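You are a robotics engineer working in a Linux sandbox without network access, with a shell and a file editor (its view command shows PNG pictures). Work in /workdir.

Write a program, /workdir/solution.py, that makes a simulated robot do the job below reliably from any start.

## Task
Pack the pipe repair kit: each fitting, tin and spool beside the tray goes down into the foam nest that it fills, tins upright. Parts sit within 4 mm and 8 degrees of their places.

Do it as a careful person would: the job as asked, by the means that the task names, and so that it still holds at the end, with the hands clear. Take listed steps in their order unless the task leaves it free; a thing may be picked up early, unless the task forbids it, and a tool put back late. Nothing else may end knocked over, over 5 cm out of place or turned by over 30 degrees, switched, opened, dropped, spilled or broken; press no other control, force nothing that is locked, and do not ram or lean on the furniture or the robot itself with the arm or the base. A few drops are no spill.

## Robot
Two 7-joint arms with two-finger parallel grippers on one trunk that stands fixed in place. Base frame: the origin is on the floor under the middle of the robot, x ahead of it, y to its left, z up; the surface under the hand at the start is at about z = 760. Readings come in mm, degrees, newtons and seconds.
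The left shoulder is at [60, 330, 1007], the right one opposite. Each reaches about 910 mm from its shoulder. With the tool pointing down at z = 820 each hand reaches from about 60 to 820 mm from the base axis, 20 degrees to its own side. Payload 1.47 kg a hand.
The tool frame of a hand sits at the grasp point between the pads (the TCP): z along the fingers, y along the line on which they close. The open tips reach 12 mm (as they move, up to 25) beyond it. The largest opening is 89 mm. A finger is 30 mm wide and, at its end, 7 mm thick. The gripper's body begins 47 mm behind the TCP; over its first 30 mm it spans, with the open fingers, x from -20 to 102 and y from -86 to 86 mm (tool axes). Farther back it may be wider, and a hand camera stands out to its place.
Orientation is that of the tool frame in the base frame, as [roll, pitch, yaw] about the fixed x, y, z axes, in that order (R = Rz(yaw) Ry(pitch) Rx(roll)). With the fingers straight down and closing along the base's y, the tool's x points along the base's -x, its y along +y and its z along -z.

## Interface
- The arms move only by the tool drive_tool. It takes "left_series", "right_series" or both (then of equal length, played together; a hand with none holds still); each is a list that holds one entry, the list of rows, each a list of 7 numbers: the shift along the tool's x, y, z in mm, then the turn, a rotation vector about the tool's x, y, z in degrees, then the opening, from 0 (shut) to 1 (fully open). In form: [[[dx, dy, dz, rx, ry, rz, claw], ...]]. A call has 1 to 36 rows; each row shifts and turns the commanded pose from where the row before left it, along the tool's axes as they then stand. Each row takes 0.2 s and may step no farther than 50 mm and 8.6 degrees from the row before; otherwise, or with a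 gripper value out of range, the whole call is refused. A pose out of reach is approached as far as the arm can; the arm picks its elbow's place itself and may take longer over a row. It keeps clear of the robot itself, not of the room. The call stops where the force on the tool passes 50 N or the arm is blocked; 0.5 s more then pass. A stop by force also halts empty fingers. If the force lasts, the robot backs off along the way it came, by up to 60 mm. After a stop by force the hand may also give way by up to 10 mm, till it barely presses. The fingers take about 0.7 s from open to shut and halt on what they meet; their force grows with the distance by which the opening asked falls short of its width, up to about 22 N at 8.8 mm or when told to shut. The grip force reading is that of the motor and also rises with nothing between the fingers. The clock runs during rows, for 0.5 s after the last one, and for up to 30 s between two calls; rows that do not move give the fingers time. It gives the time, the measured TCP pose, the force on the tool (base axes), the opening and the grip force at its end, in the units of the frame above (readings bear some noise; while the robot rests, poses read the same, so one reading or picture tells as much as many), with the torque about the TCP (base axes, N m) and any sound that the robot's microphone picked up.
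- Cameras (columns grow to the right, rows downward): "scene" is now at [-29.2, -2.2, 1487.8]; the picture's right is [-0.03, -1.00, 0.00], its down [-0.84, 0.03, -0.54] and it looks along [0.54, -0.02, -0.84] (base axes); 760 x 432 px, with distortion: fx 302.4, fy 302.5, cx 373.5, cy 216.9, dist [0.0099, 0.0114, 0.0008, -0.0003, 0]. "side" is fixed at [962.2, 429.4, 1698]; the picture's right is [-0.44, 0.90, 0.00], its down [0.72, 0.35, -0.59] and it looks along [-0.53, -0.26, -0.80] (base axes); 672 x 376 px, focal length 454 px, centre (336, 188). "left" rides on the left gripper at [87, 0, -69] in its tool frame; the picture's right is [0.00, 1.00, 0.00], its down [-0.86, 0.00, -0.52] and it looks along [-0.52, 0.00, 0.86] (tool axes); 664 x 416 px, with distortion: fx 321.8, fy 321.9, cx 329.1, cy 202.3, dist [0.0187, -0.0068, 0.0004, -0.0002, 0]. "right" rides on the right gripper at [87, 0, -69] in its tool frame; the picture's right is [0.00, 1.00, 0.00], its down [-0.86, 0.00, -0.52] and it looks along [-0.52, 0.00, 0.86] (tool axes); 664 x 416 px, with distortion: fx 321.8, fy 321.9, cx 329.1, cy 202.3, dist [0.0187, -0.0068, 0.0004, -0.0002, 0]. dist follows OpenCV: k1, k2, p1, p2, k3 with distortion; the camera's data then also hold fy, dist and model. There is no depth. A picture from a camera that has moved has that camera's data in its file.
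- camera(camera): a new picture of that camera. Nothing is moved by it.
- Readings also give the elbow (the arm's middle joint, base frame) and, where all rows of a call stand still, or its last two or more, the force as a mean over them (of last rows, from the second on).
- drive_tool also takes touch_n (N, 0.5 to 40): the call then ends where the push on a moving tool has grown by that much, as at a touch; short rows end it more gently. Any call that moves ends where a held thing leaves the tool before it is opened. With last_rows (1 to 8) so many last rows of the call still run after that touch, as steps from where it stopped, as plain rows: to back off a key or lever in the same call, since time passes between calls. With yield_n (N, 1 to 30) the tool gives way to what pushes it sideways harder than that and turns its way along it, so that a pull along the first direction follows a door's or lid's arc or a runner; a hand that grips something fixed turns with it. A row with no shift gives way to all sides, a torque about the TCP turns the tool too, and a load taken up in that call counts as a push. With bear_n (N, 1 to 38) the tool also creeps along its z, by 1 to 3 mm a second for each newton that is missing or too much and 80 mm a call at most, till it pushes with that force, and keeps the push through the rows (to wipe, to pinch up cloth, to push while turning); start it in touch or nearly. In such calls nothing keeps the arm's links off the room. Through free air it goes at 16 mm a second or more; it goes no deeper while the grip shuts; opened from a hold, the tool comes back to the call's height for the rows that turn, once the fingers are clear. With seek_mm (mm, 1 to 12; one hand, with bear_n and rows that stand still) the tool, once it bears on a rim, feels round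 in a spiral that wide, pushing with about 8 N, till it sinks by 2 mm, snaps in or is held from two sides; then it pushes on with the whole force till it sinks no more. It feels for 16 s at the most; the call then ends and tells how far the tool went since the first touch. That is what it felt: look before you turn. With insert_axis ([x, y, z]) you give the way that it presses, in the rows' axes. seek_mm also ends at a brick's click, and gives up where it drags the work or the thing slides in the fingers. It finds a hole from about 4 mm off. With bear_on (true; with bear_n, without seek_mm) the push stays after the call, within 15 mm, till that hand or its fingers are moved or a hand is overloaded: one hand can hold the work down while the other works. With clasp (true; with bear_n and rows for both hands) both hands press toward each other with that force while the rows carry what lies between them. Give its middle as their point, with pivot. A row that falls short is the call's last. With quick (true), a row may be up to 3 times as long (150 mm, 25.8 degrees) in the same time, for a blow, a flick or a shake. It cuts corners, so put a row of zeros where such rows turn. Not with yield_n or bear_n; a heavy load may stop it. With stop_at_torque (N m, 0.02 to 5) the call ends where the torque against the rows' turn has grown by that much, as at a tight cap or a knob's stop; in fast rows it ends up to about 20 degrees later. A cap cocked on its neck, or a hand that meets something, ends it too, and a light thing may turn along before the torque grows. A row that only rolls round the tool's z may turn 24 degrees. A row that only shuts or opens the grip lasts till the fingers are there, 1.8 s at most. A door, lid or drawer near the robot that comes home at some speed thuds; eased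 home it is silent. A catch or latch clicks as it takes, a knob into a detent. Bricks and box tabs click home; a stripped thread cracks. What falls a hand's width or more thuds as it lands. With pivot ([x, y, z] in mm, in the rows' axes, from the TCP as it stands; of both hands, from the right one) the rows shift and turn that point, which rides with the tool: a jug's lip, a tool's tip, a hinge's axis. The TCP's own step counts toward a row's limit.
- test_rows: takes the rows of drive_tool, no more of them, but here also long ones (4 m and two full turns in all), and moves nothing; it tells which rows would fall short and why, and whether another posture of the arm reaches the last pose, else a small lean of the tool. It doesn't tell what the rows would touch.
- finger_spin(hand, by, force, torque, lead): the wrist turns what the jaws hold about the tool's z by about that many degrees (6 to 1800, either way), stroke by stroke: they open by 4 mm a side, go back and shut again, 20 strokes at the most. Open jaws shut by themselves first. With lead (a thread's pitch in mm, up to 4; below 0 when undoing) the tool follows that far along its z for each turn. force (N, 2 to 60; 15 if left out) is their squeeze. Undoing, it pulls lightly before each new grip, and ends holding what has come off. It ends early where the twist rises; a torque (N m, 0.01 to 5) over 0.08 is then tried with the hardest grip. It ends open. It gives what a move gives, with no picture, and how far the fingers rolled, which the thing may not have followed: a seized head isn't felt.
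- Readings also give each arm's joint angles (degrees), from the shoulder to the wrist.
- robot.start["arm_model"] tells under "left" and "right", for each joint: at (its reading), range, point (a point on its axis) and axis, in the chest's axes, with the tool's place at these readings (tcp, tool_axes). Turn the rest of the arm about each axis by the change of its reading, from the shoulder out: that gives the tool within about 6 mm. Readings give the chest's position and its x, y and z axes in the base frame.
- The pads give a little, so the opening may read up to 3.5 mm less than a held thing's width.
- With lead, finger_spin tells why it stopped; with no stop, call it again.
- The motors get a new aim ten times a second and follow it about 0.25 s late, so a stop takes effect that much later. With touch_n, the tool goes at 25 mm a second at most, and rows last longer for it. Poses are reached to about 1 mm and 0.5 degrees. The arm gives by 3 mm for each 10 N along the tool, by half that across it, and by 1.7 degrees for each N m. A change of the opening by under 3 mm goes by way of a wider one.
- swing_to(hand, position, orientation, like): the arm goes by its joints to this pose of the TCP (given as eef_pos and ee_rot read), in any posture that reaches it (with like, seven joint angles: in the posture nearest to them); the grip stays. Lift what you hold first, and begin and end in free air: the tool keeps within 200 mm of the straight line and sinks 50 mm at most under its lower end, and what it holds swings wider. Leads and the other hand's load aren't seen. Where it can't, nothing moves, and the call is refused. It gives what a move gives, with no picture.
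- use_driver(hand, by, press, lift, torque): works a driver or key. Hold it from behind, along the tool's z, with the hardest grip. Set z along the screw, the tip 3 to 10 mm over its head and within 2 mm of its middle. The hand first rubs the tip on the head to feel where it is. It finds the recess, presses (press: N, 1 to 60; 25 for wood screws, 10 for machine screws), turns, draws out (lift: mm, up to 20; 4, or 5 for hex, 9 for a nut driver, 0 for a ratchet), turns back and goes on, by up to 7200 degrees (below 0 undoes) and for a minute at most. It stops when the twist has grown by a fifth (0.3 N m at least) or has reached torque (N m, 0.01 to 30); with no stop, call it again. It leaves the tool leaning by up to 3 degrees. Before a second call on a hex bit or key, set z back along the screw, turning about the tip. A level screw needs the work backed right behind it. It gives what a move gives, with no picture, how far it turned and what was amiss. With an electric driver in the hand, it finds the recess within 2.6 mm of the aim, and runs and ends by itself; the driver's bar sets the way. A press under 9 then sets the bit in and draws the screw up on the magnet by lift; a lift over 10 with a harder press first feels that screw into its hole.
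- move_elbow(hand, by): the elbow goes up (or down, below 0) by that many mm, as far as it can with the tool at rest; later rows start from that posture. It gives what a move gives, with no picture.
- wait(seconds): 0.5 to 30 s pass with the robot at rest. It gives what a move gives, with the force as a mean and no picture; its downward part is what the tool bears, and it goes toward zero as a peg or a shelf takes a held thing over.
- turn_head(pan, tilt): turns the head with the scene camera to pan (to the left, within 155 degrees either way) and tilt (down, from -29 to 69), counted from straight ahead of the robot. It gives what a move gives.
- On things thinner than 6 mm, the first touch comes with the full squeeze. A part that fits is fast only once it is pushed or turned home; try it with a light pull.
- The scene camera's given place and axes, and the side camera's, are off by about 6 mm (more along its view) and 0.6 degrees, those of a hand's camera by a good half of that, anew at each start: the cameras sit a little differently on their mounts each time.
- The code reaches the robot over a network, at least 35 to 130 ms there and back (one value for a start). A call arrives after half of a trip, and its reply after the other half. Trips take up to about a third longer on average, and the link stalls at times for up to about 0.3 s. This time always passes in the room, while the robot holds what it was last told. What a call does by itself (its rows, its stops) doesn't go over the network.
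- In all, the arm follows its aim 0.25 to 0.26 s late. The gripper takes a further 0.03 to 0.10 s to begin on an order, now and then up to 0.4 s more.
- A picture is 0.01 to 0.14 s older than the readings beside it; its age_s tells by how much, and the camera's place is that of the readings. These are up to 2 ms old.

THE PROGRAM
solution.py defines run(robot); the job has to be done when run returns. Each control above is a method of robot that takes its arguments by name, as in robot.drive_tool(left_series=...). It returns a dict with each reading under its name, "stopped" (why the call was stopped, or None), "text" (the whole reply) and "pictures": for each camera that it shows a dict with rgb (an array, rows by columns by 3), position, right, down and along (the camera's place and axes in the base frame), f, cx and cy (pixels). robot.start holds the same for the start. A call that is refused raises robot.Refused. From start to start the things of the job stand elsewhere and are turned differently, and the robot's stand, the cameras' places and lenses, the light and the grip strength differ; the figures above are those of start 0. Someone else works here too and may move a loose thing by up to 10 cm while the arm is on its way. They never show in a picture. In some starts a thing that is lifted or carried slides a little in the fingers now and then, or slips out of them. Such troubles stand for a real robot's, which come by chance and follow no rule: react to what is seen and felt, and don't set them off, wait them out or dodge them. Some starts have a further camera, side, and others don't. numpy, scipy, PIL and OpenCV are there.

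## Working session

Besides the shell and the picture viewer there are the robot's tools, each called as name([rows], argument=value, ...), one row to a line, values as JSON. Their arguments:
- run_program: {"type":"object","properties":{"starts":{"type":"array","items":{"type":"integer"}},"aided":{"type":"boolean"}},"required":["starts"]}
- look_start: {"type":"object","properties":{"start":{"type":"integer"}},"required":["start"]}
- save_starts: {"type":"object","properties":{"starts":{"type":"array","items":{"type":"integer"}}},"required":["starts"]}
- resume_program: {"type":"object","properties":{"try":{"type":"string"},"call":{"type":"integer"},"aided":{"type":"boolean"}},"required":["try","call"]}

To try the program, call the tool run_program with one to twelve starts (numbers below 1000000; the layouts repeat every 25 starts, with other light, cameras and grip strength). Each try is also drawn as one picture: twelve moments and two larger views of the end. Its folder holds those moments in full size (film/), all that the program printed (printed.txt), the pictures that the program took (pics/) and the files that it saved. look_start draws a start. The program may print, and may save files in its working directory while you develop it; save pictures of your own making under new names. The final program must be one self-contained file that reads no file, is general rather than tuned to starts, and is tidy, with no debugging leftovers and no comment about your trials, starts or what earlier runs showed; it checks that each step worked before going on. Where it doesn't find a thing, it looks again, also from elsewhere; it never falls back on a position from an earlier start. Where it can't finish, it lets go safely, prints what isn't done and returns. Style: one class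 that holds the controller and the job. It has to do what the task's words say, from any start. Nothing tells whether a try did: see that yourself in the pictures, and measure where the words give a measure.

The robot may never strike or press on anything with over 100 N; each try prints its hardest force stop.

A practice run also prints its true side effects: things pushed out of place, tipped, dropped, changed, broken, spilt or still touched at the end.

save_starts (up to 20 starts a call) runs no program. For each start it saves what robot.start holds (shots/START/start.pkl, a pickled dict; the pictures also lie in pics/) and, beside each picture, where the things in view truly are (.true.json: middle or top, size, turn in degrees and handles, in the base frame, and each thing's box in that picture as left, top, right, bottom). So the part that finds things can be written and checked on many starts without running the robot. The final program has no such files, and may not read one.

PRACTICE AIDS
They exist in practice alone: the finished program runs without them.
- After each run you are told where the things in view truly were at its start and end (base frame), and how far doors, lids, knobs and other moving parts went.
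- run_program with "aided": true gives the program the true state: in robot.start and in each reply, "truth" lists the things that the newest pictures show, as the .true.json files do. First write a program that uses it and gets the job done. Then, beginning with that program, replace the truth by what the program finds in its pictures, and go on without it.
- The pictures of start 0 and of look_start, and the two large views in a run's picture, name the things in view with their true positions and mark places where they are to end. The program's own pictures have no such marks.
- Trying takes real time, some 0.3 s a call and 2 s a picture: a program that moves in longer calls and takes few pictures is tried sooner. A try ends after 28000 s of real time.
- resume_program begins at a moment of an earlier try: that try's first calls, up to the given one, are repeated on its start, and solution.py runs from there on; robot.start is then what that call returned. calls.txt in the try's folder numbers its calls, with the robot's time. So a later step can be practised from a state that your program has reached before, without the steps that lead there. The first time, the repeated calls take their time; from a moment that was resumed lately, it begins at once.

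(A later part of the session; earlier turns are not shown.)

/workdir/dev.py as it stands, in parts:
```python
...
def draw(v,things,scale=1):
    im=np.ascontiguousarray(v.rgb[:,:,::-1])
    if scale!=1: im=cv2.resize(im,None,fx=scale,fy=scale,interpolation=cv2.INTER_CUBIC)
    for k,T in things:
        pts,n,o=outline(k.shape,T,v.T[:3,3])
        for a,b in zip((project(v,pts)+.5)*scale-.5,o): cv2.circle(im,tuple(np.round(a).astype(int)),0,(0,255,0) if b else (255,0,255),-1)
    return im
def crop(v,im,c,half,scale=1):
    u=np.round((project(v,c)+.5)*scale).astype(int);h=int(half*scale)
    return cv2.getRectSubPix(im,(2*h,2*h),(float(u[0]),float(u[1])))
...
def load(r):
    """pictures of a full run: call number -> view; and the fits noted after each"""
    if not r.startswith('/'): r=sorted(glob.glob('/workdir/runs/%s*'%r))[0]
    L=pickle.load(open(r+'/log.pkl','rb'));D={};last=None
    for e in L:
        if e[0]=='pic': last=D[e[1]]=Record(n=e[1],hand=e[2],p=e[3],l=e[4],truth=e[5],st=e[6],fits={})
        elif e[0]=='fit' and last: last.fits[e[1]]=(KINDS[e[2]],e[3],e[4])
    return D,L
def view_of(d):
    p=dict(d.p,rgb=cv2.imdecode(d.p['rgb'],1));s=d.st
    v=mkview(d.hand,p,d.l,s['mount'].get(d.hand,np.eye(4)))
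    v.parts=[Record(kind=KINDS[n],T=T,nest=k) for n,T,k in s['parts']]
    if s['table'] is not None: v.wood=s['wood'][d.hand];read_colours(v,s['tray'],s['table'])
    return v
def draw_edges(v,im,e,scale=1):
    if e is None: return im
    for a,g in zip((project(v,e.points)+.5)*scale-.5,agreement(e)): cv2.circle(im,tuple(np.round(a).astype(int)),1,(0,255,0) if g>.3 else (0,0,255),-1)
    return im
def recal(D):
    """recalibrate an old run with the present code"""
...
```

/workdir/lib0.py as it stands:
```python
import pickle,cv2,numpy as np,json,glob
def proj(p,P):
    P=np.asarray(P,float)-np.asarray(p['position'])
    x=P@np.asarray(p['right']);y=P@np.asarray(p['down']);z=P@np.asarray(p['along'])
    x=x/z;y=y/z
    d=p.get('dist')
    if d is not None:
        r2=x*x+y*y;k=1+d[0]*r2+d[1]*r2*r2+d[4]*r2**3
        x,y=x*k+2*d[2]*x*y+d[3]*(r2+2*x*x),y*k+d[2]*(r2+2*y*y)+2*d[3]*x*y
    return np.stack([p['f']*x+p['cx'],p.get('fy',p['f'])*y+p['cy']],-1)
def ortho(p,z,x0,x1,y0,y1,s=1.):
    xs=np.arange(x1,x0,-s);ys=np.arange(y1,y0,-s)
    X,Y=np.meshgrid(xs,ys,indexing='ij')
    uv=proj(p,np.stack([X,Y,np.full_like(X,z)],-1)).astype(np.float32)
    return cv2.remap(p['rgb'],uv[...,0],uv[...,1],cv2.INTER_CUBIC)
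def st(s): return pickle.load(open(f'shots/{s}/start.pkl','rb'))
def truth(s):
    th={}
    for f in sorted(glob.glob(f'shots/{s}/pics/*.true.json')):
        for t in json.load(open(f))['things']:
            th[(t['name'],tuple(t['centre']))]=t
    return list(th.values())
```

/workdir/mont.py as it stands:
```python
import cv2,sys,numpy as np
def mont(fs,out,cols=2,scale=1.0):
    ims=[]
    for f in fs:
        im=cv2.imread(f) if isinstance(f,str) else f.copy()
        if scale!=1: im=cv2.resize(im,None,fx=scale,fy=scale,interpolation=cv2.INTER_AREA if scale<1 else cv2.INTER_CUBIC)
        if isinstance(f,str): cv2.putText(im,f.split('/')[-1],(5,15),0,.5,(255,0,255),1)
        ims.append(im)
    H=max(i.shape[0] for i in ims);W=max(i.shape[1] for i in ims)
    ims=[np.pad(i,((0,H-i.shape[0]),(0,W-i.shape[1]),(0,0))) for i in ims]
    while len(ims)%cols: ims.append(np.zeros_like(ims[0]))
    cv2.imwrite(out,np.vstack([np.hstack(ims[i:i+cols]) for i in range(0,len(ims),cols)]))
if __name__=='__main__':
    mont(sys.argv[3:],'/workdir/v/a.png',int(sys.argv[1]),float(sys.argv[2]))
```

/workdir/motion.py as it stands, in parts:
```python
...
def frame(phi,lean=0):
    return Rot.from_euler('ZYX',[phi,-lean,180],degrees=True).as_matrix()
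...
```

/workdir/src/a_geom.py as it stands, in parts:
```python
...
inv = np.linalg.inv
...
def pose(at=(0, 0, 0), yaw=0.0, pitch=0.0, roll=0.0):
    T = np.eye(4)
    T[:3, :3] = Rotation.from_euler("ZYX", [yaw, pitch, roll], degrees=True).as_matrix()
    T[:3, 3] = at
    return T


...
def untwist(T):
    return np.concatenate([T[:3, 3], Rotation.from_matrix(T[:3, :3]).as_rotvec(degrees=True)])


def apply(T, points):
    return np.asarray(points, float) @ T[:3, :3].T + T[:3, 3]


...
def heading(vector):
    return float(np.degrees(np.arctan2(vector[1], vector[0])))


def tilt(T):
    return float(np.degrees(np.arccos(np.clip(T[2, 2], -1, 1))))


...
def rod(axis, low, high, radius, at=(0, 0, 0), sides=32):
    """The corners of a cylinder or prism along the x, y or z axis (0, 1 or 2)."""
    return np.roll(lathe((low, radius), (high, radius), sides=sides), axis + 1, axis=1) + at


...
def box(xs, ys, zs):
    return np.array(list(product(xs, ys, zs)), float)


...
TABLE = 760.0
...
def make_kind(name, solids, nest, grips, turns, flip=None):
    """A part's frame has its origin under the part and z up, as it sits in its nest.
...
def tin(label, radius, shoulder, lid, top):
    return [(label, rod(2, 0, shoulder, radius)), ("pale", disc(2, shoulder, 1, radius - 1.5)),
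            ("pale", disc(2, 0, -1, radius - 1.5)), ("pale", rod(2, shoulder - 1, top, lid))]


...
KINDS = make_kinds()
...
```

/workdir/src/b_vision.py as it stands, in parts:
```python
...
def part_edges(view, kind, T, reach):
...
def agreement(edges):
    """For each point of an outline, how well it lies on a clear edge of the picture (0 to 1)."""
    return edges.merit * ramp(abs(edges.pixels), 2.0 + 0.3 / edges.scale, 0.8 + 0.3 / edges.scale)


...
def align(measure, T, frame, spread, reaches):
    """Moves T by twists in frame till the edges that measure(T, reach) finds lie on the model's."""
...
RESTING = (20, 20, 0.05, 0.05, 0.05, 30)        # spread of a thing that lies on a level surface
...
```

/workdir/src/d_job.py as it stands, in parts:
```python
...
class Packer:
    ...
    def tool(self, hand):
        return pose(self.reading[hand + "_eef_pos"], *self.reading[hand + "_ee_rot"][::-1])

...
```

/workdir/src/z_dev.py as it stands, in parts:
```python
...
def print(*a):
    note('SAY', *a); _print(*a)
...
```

View /workdir/runs/010_start3/film.png

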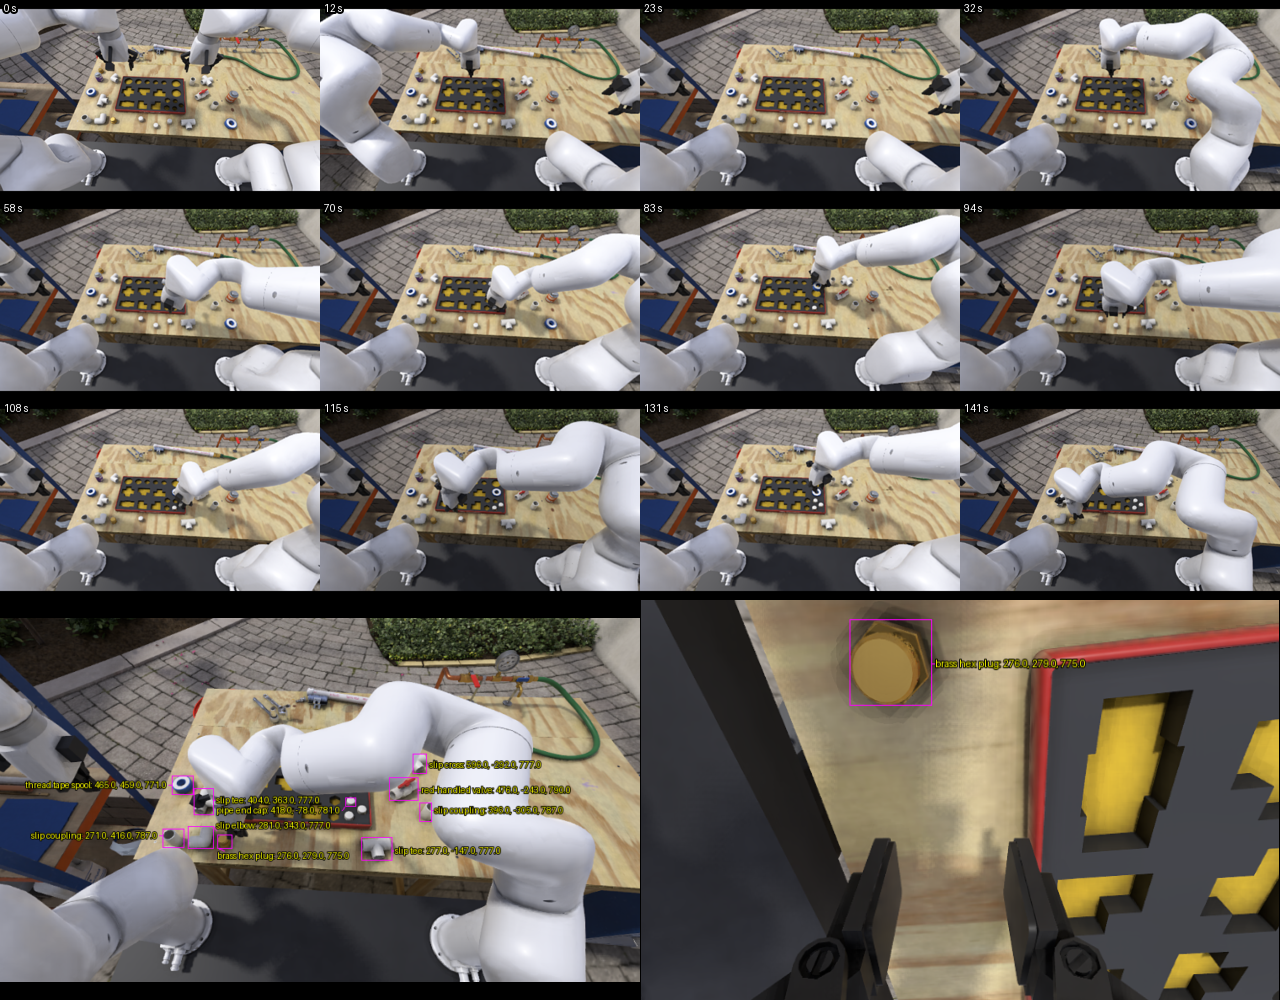

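```bash
cd /workdir && cat > t11.py <<'E'
from dev import *
D,L=load(sys.argv[1]);ims=[];half=int(sys.argv[3]);sc=int(sys.argv[4])
for n in map(int,sys.argv[5:]):
    d=D[n];v=view_of(d)
    v.rgb=np.uint8(255*(v.rgb/255.)**.6)
    for tag,(k,T,T0) in d.fits.items():
        c=v.tool[:3,3]+v.tool[:3,2]*15 if tag in('held','loose','grip') else apply(T,k.shape.centre)
        im=crop(v,draw_edges(v,draw(v,[],sc),part_edges(v,k,T,3),sc),c,half,sc)
        cv2.putText(im,'%d %s'%(n,tag),(5,15),0,.6,(255,0,255),2);ims.append(im)
mont(ims,'v/a.png',int(sys.argv[2]),1)
E
python t11.py 010_start1 4 80 2 88 91 97 232 235 248 65; python - <<'E'
from dev import *
D,L=load('010_start3')
for e in L:
    if e[0]=='call' and e[1]>=89:
        r=e[4];print(e[1],r['clock'],r['right_eef_pos'],r['right_width'],r['right_finger_force'],r['text'][-300:] if e[1]==91 else '');
        if e[1]==91: print(np.round(e[3]['right_series'][0],1)[:9]); print([k for k in r])
E
```

```text
89 137.3 [277.7, 270.6, 802.2] 25.2 27.9 
91 139.5 [301.4, 208.6, 854.0] 0.0 20.7 w a turn about the tool's z of: [220.0, -190.0]
chest position: [0.4, -0.3, 1007.2]
chest axes: [[1.0, -0.0001, -0.0003], [0.0001, 1.0, 0.0003], [0.0003, -0.0003, 1.0]]
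head pan, tilt: [2.9, 57.8]
stopped in row 7 (right hand): the held thing left the tool; the commanded pose is now the measured one
[[  0.    0.  -25.2   0.   -0.    0.    0. ]
 [  0.    0.  -25.2   0.   -0.    0.    0. ]
 [  0.    0.    0.    0.    0.    0.    0. ]
 [-21.5   7.3  -0.   -0.    0.    1.5   0. ]
 [-29.7  10.9  -0.   -0.    0.    2.2   0. ]
 [-35.2  14.5  -0.   -0.    0.    2.8   0. ]
 [-37.9  17.8  -0.   -0.    0.    3.4   0. ]
 [-37.9  20.7  -0.   -0.    0.    3.9   0. ]
 [-35.4  22.5  -0.   -0.    0.    4.1   0. ]]
['stopped', 'text', 'clock', 'left_eef_pos', 'left_ee_rot', 'left_ft_force', 'left_moment', 'left_width', 'left_finger_force', 'left_joint angles', 'left_elbow', 'right_eef_pos', 'right_ee_rot', 'right_ft_force', 'right_moment', 'right_width', 'right_finger_force', 'right_joint angles', 'right_elbow', "right joints allow a turn about the tool's z of", 'chest position', 'chest axes', 'head pan, tilt', 'stopped in row 7 (right hand)', 'truth']
92 140.7 [296.5, 210.6, 852.9] 42.0 0.1 
```

View /workdir/v/a.png

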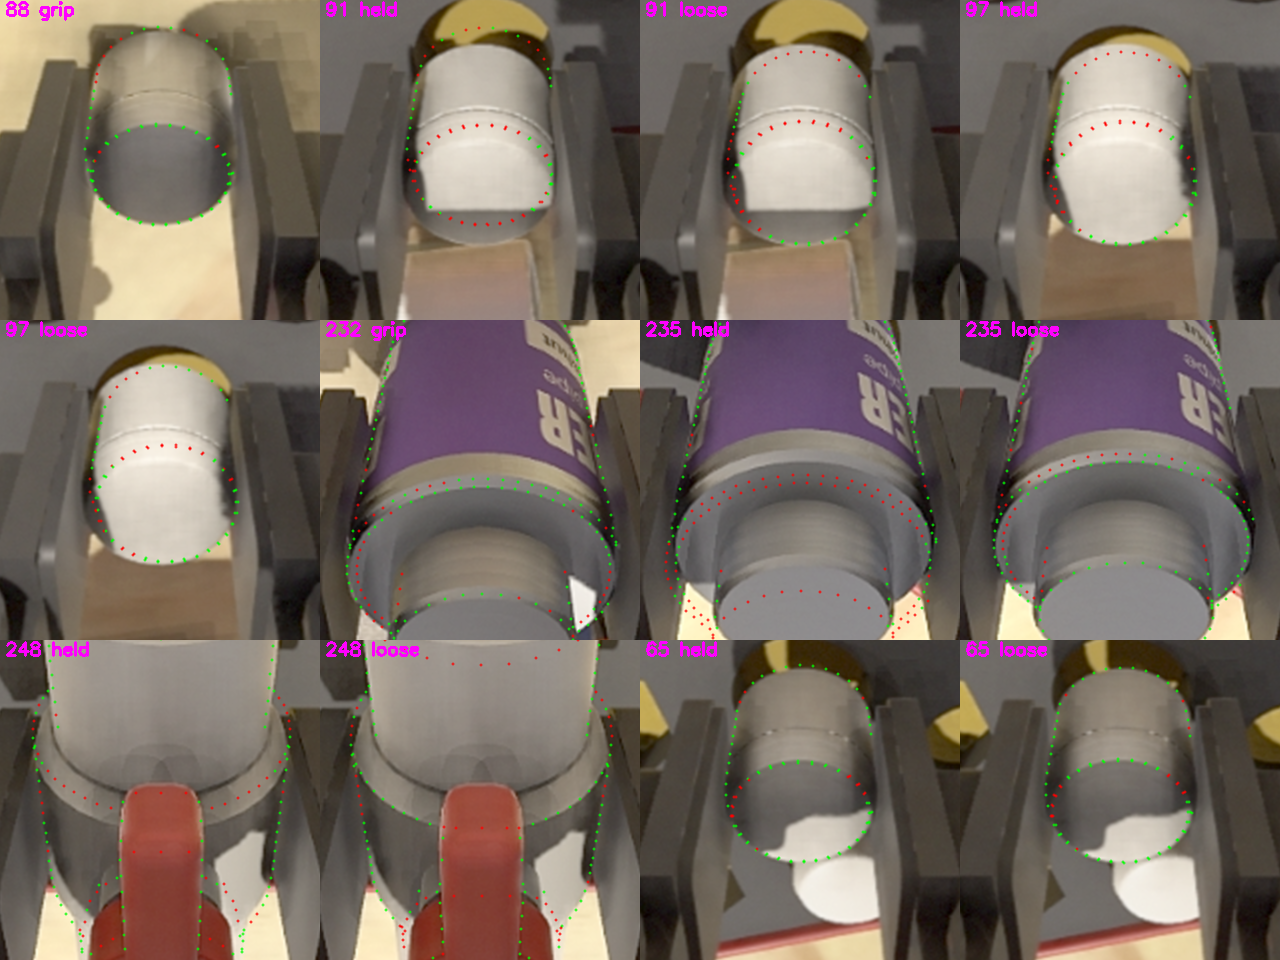

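```bash
cd /workdir && cat > t18.py <<'E'
from dev import *
D,L=load(sys.argv[1])
for n,d in D.items():
    if 'held' not in d.fits or (sys.argv[2:] and str(n) not in sys.argv[2:]): continue
    v=view_of(d);k,T1,T0=d.fits['held'];frame=v.tool@pose((0,0,15))
    def m(T):
        e=part_edges(v,k,T,3);return agreement(e).mean()
    def rel(T): return untwist(inv(frame)@T@inv(T0)@frame)
    t=time.time();out=[]
    for s,a in product((-7,-3.5,0,3.5,7),(0,)):
        T=frame@pose((.7*s,0,.7*s),pitch=a)@inv(frame)@T0
        T=align(lambda T,r:[part_edges(v,k,T,r)],T,frame,(4,.5,4,.5,5,1),(6,4,3,2,2))
        out.append((m(T),rel(T)))
    out.sort(key=lambda x:-x[0])
    print(n,k.name,'tight %.2f'%m(T1),rel(T1)[[0,2,4]],'| %.2f'%out[0][0],out[0][1][[0,1,2,4]],'| %.2f'%out[1][0],out[1][1][[0,2,4]],'%.2f'%(time.time()-t))
E
python t18.py 010_start1;python t18.py 010_start3
```

```text
39 spool tight 0.62 [-0.31 -0.08  0.33] | 0.63 [-0.21  0.29 -0.32  0.9 ] | 0.39 [ 0.27 -2.91  2.56] 0.17
52 cap tight 0.56 [ 0.08 -0.02 -0.08] | 0.57 [-0.57 -0.09  0.56 -1.74] | 0.31 [ 5.66  1.71 -1.36] 0.14
65 cap tight 0.49 [ 0.28  0.09 -0.07] | 0.50 [-0.06  0.    0.41 -1.8 ] | 0.26 [4.22 3.94 1.2 ] 0.12
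78 tee tight 0.64 [ 0.03 -0.31  0.17] | 0.64 [ 0.18 -0.11 -0.5   0.36] | 0.37 [3.05 2.91 1.9 ] 0.16
91 cap tight 0.26 [0.09 0.   0.  ] | 0.61 [-0.06 -0.23 -4.06 -3.5 ] | 0.36 [ 3.19  0.76 -1.34] 0.09
97 cap tight 0.42 [-0.13 -0.06  0.01] | 0.57 [ 4.74 -0.16 -3.89 -1.41] | 0.38 [ 1.23  2.68 -0.52] 0.10
112 tee tight 0.66 [-0.19 -0.58  0.22] | 0.64 [ 0.13 -0.61 -1.12  0.3 ] | 0.42 [-1.29 -1.85 -1.03] 0.11
125 cross tight 0.67 [ 1.02 -0.36  0.02] | 0.67 [ 1.28  0.61 -0.59  0.26] | 0.52 [ 1.16  0.46 -2.16] 0.10
139 spool tight 0.59 [-0.06  0.06  0.36] | 0.60 [ 0.05 -0.14 -0.13  1.04] | 0.44 [ 0.8   0.91 -3.41] 0.13
152 plug tight 0.48 [-0.38 -0.37 -0.03] | 0.51 [ 0.96 -0.03 -1.6  -1.33] | 0.32 [2.95 2.83 0.27] 0.12
167 elbow tight 0.59 [ 0.16 -0.2   0.3 ] | 0.60 [ 0.42 -0.36 -0.46  0.54] | 0.32 [ 1.71  0.9  -0.47] 0.12
180 plug tight 0.58 [-0.1  -0.19 -0.05] | 0.60 [ 0.97 -0.01 -1.07 -1.37] | 0.33 [3.14 1.65 2.09] 0.11
209 elbow tight 0.62 [ 0.11 -0.45 -0.14] | 0.61 [ 0.49  0.14 -0.97  0.05] | 0.36 [-1.36 -1.23  2.21] 0.11
222 coupling tight 0.59 [ 0.13  0.08 -0.14] | 0.60 [ 0.63  0.3  -0.18 -1.05] | 0.48 [ 0.99 -2.63  0.91] 0.10
235 primer tin tight 0.35 [0.72 0.11 0.11] | 0.53 [ 1.11  0.17  3.98 -1.09] | 0.38 [ 2.5   5.94 -1.73] 0.14
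248 valve tight 0.42 [-0.09 -0.17  0.13] | 0.45 [ 0.21 -0.29 -0.83  1.18] | 0.43 [-1.45 -0.8   3.64] 0.16
262 coupling tight 0.55 [ 0.1   0.16 -0.16] | 0.54 [ 0.16  0.18  0.1  -0.43] | 0.45 [-0.14 -2.12  2.34] 0.08
275 coupling tight 0.50 [ 0.06 -0.08 -0.02] | 0.47 [ 0.74 -0.16 -0.58 -0.81] | 0.40 [ 0.29 -2.77  2.12] 0.11
288 cement tin tight 0.49 [-0.11 -0.1   0.04] | 0.49 [-0.13 -0.46 -0.07  0.06] | 0.42 [-1.64 -1.96 -0.99] 0.10
302 cement tin tight 0.45 [-0.03  0.05 -0.02] | 0.48 [-0.84  0.35 -0.05 -1.16] | 0.39 [-2.12 -2.93  1.13] 0.09
39 cap tight 0.56 [-0.3  -0.21 -0.02] | 0.60 [-1.71  0.18  0.88 -1.63] | 0.58 [-2.4   1.28  0.11] 0.08
52 spool tight 0.60 [ 0.04 -0.04  0.27] | 0.60 [ 0.32  0.14 -0.44  0.94] | 0.36 [ 0.59 -2.72  2.45] 0.12
65 cap tight 0.51 [-0.33 -0.19 -0.06] | 0.52 [-1.65 -0.09  0.82 -1.75] | 0.38 [ 0.59 -3.55  2.04] 0.08
80 cap tight 0.48 [ 0.03  0.07 -0.02] | 0.49 [-0.14 -0.18  0.53 -3.27] | 0.36 [ 5.68  0.68 -0.63] 0.08
```

```bash
cd /workdir && python - <<'E'
import pickle,numpy as np
s=pickle.load(open('shots/0/start.pkl','rb'))
m=s['arm_model']['left']
for k,v in m.items():
    if isinstance(v,list) and isinstance(v[0],dict):
        for j in v: print(j)
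    else: print(k,v)
E
cat > t17.py <<'E'
from dev import *
Ds=[load(r)[0] for r in ('008','010_start1')];recal(Ds[0])
B={'valve':(lambda p:[("pale",rod(0,-p[0],p[0],p[1],(0,0,21))),("pale",rod(0,-p[2],p[2],21,(0,0,21))),("pale",rod(2,30,p[4]+1,p[3])),("red",rod(2,p[4],p[5],p[6])),("red",box((-p[7],p[7]),(-p[8],p[8]),(p[9],p[10])))],[43,17,17,9.5,46,55,11,31.5,4.2,52,60]),
 'primer tin':(lambda p:tin("purple",*p),[20.8,53.5,12.4,65]),
 'cement tin':(lambda p:tin("orange",*p),[25.4,62,15.4,73.4]),
}
for name in sys.argv[1:]:
    f,p0=B[name];K=KINDS[name]
    data=[(view_of(d),T if tilt(T)>0 else pose((*T[:2,3],TABLE),heading(T[:,0]))) for D in Ds for d in D.values() for tag,(k,T,T0) in d.fits.items() if k is K and tag in('look','grip')]
    data=[(v,pose((*T[:2,3],TABLE),heading(T[:,0]))) for v,T in data]
    def cost(p,show=False):
        k=make_kind(name,f(p),K.nest,K.grips,K.turns);tot=[]
        for v,T in data:
            T=align(lambda T,r:[part_edges(v,k,T,r)],T,pose(apply(T,k.shape.centre)),RESTING,(5,3,2))
            e=part_edges(v,k,T,3);tot.append((e.merit*np.exp(-.5*(e.pixels/1.)**2)).mean())
            if show:
                w=Record(**vars(v));w.rgb=np.uint8(255*(v.rgb/255.)**.6);ims.append(crop(v,draw_edges(v,draw(w,[],2),e,2),apply(T,k.shape.centre),150,2))
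        return -np.mean(tot)
    p=np.array(p0,float);best=cost(p);b0=best
    for st in (2,1,.5):
        for i in range(len(p)):
            for sg in (1,-1):
                while True:
                    q=p.copy();q[i]+=sg*st;c=cost(q)
                    if c<best-1e-3: p,best=q,c
                    else: break
    print(name,p0,p,b0,best);ims=[];cost(p,True);mont(ims[:4],'v/%s.png'%name[:4],2,1)
E
(python t17.py valve & python t17.py 'primer tin' 'cement tin'; wait)
```

```text
at [-68.4, -15.84, 15.56, 120.99, 4.36, 74.34, 125.41]
range [[-175.0, 175.0], [-116.0, 118.0], [-175.0, 175.0], [-3.0, 181.0], [-175.0, 175.0], [-95.0, 178.0], [-175.0, 175.0]]
point [[60.0, 330.0, 0.0], [60.0, 330.0, 0.0], [30.6, 255.7, 281.9], [61.6, 295.7, 295.7], [269.6, 578.1, 277.6], [269.6, 578.1, 277.6], [313.6, 640.0, 180.6]]
axis [[0.0, 0.0, -1.0], [-0.9298, 0.3681, 0.0], [0.1005, 0.2537, -0.962], [-0.8007, 0.5945, 0.0732], [-0.558, -0.7847, 0.2699], [-0.815, 0.5795, 0.0], [0.0, 0.0001, 1.0]]
slides [False, False, False, False, False, False, False]
tcp [313.6, 640.0, 30.8]
tool_axes [[-1.0, 0.0, 0.0], [0.0, 1.0, -0.0001], [0.0, -0.0001, -1.0]]
primer tin [20.8, 53.5, 12.4, 65] [21.3 52.  12.4 64.5] -0.3950171419646269 -0.43695874975312105
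cement tin [25.4, 62, 15.4, 73.4] [25.4 61.5 14.9 73.4] -0.3869446638595681 -0.40214694509980164
valve [43, 17, 17, 9.5, 46, 55, 11, 31.5, 4.2, 52, 60] [43.  17.5 14.   7.5 48.5 56.5 10.  29.5  4.2 54.5 60. ] -0.3789665951976784 -0.5609579868164501
```

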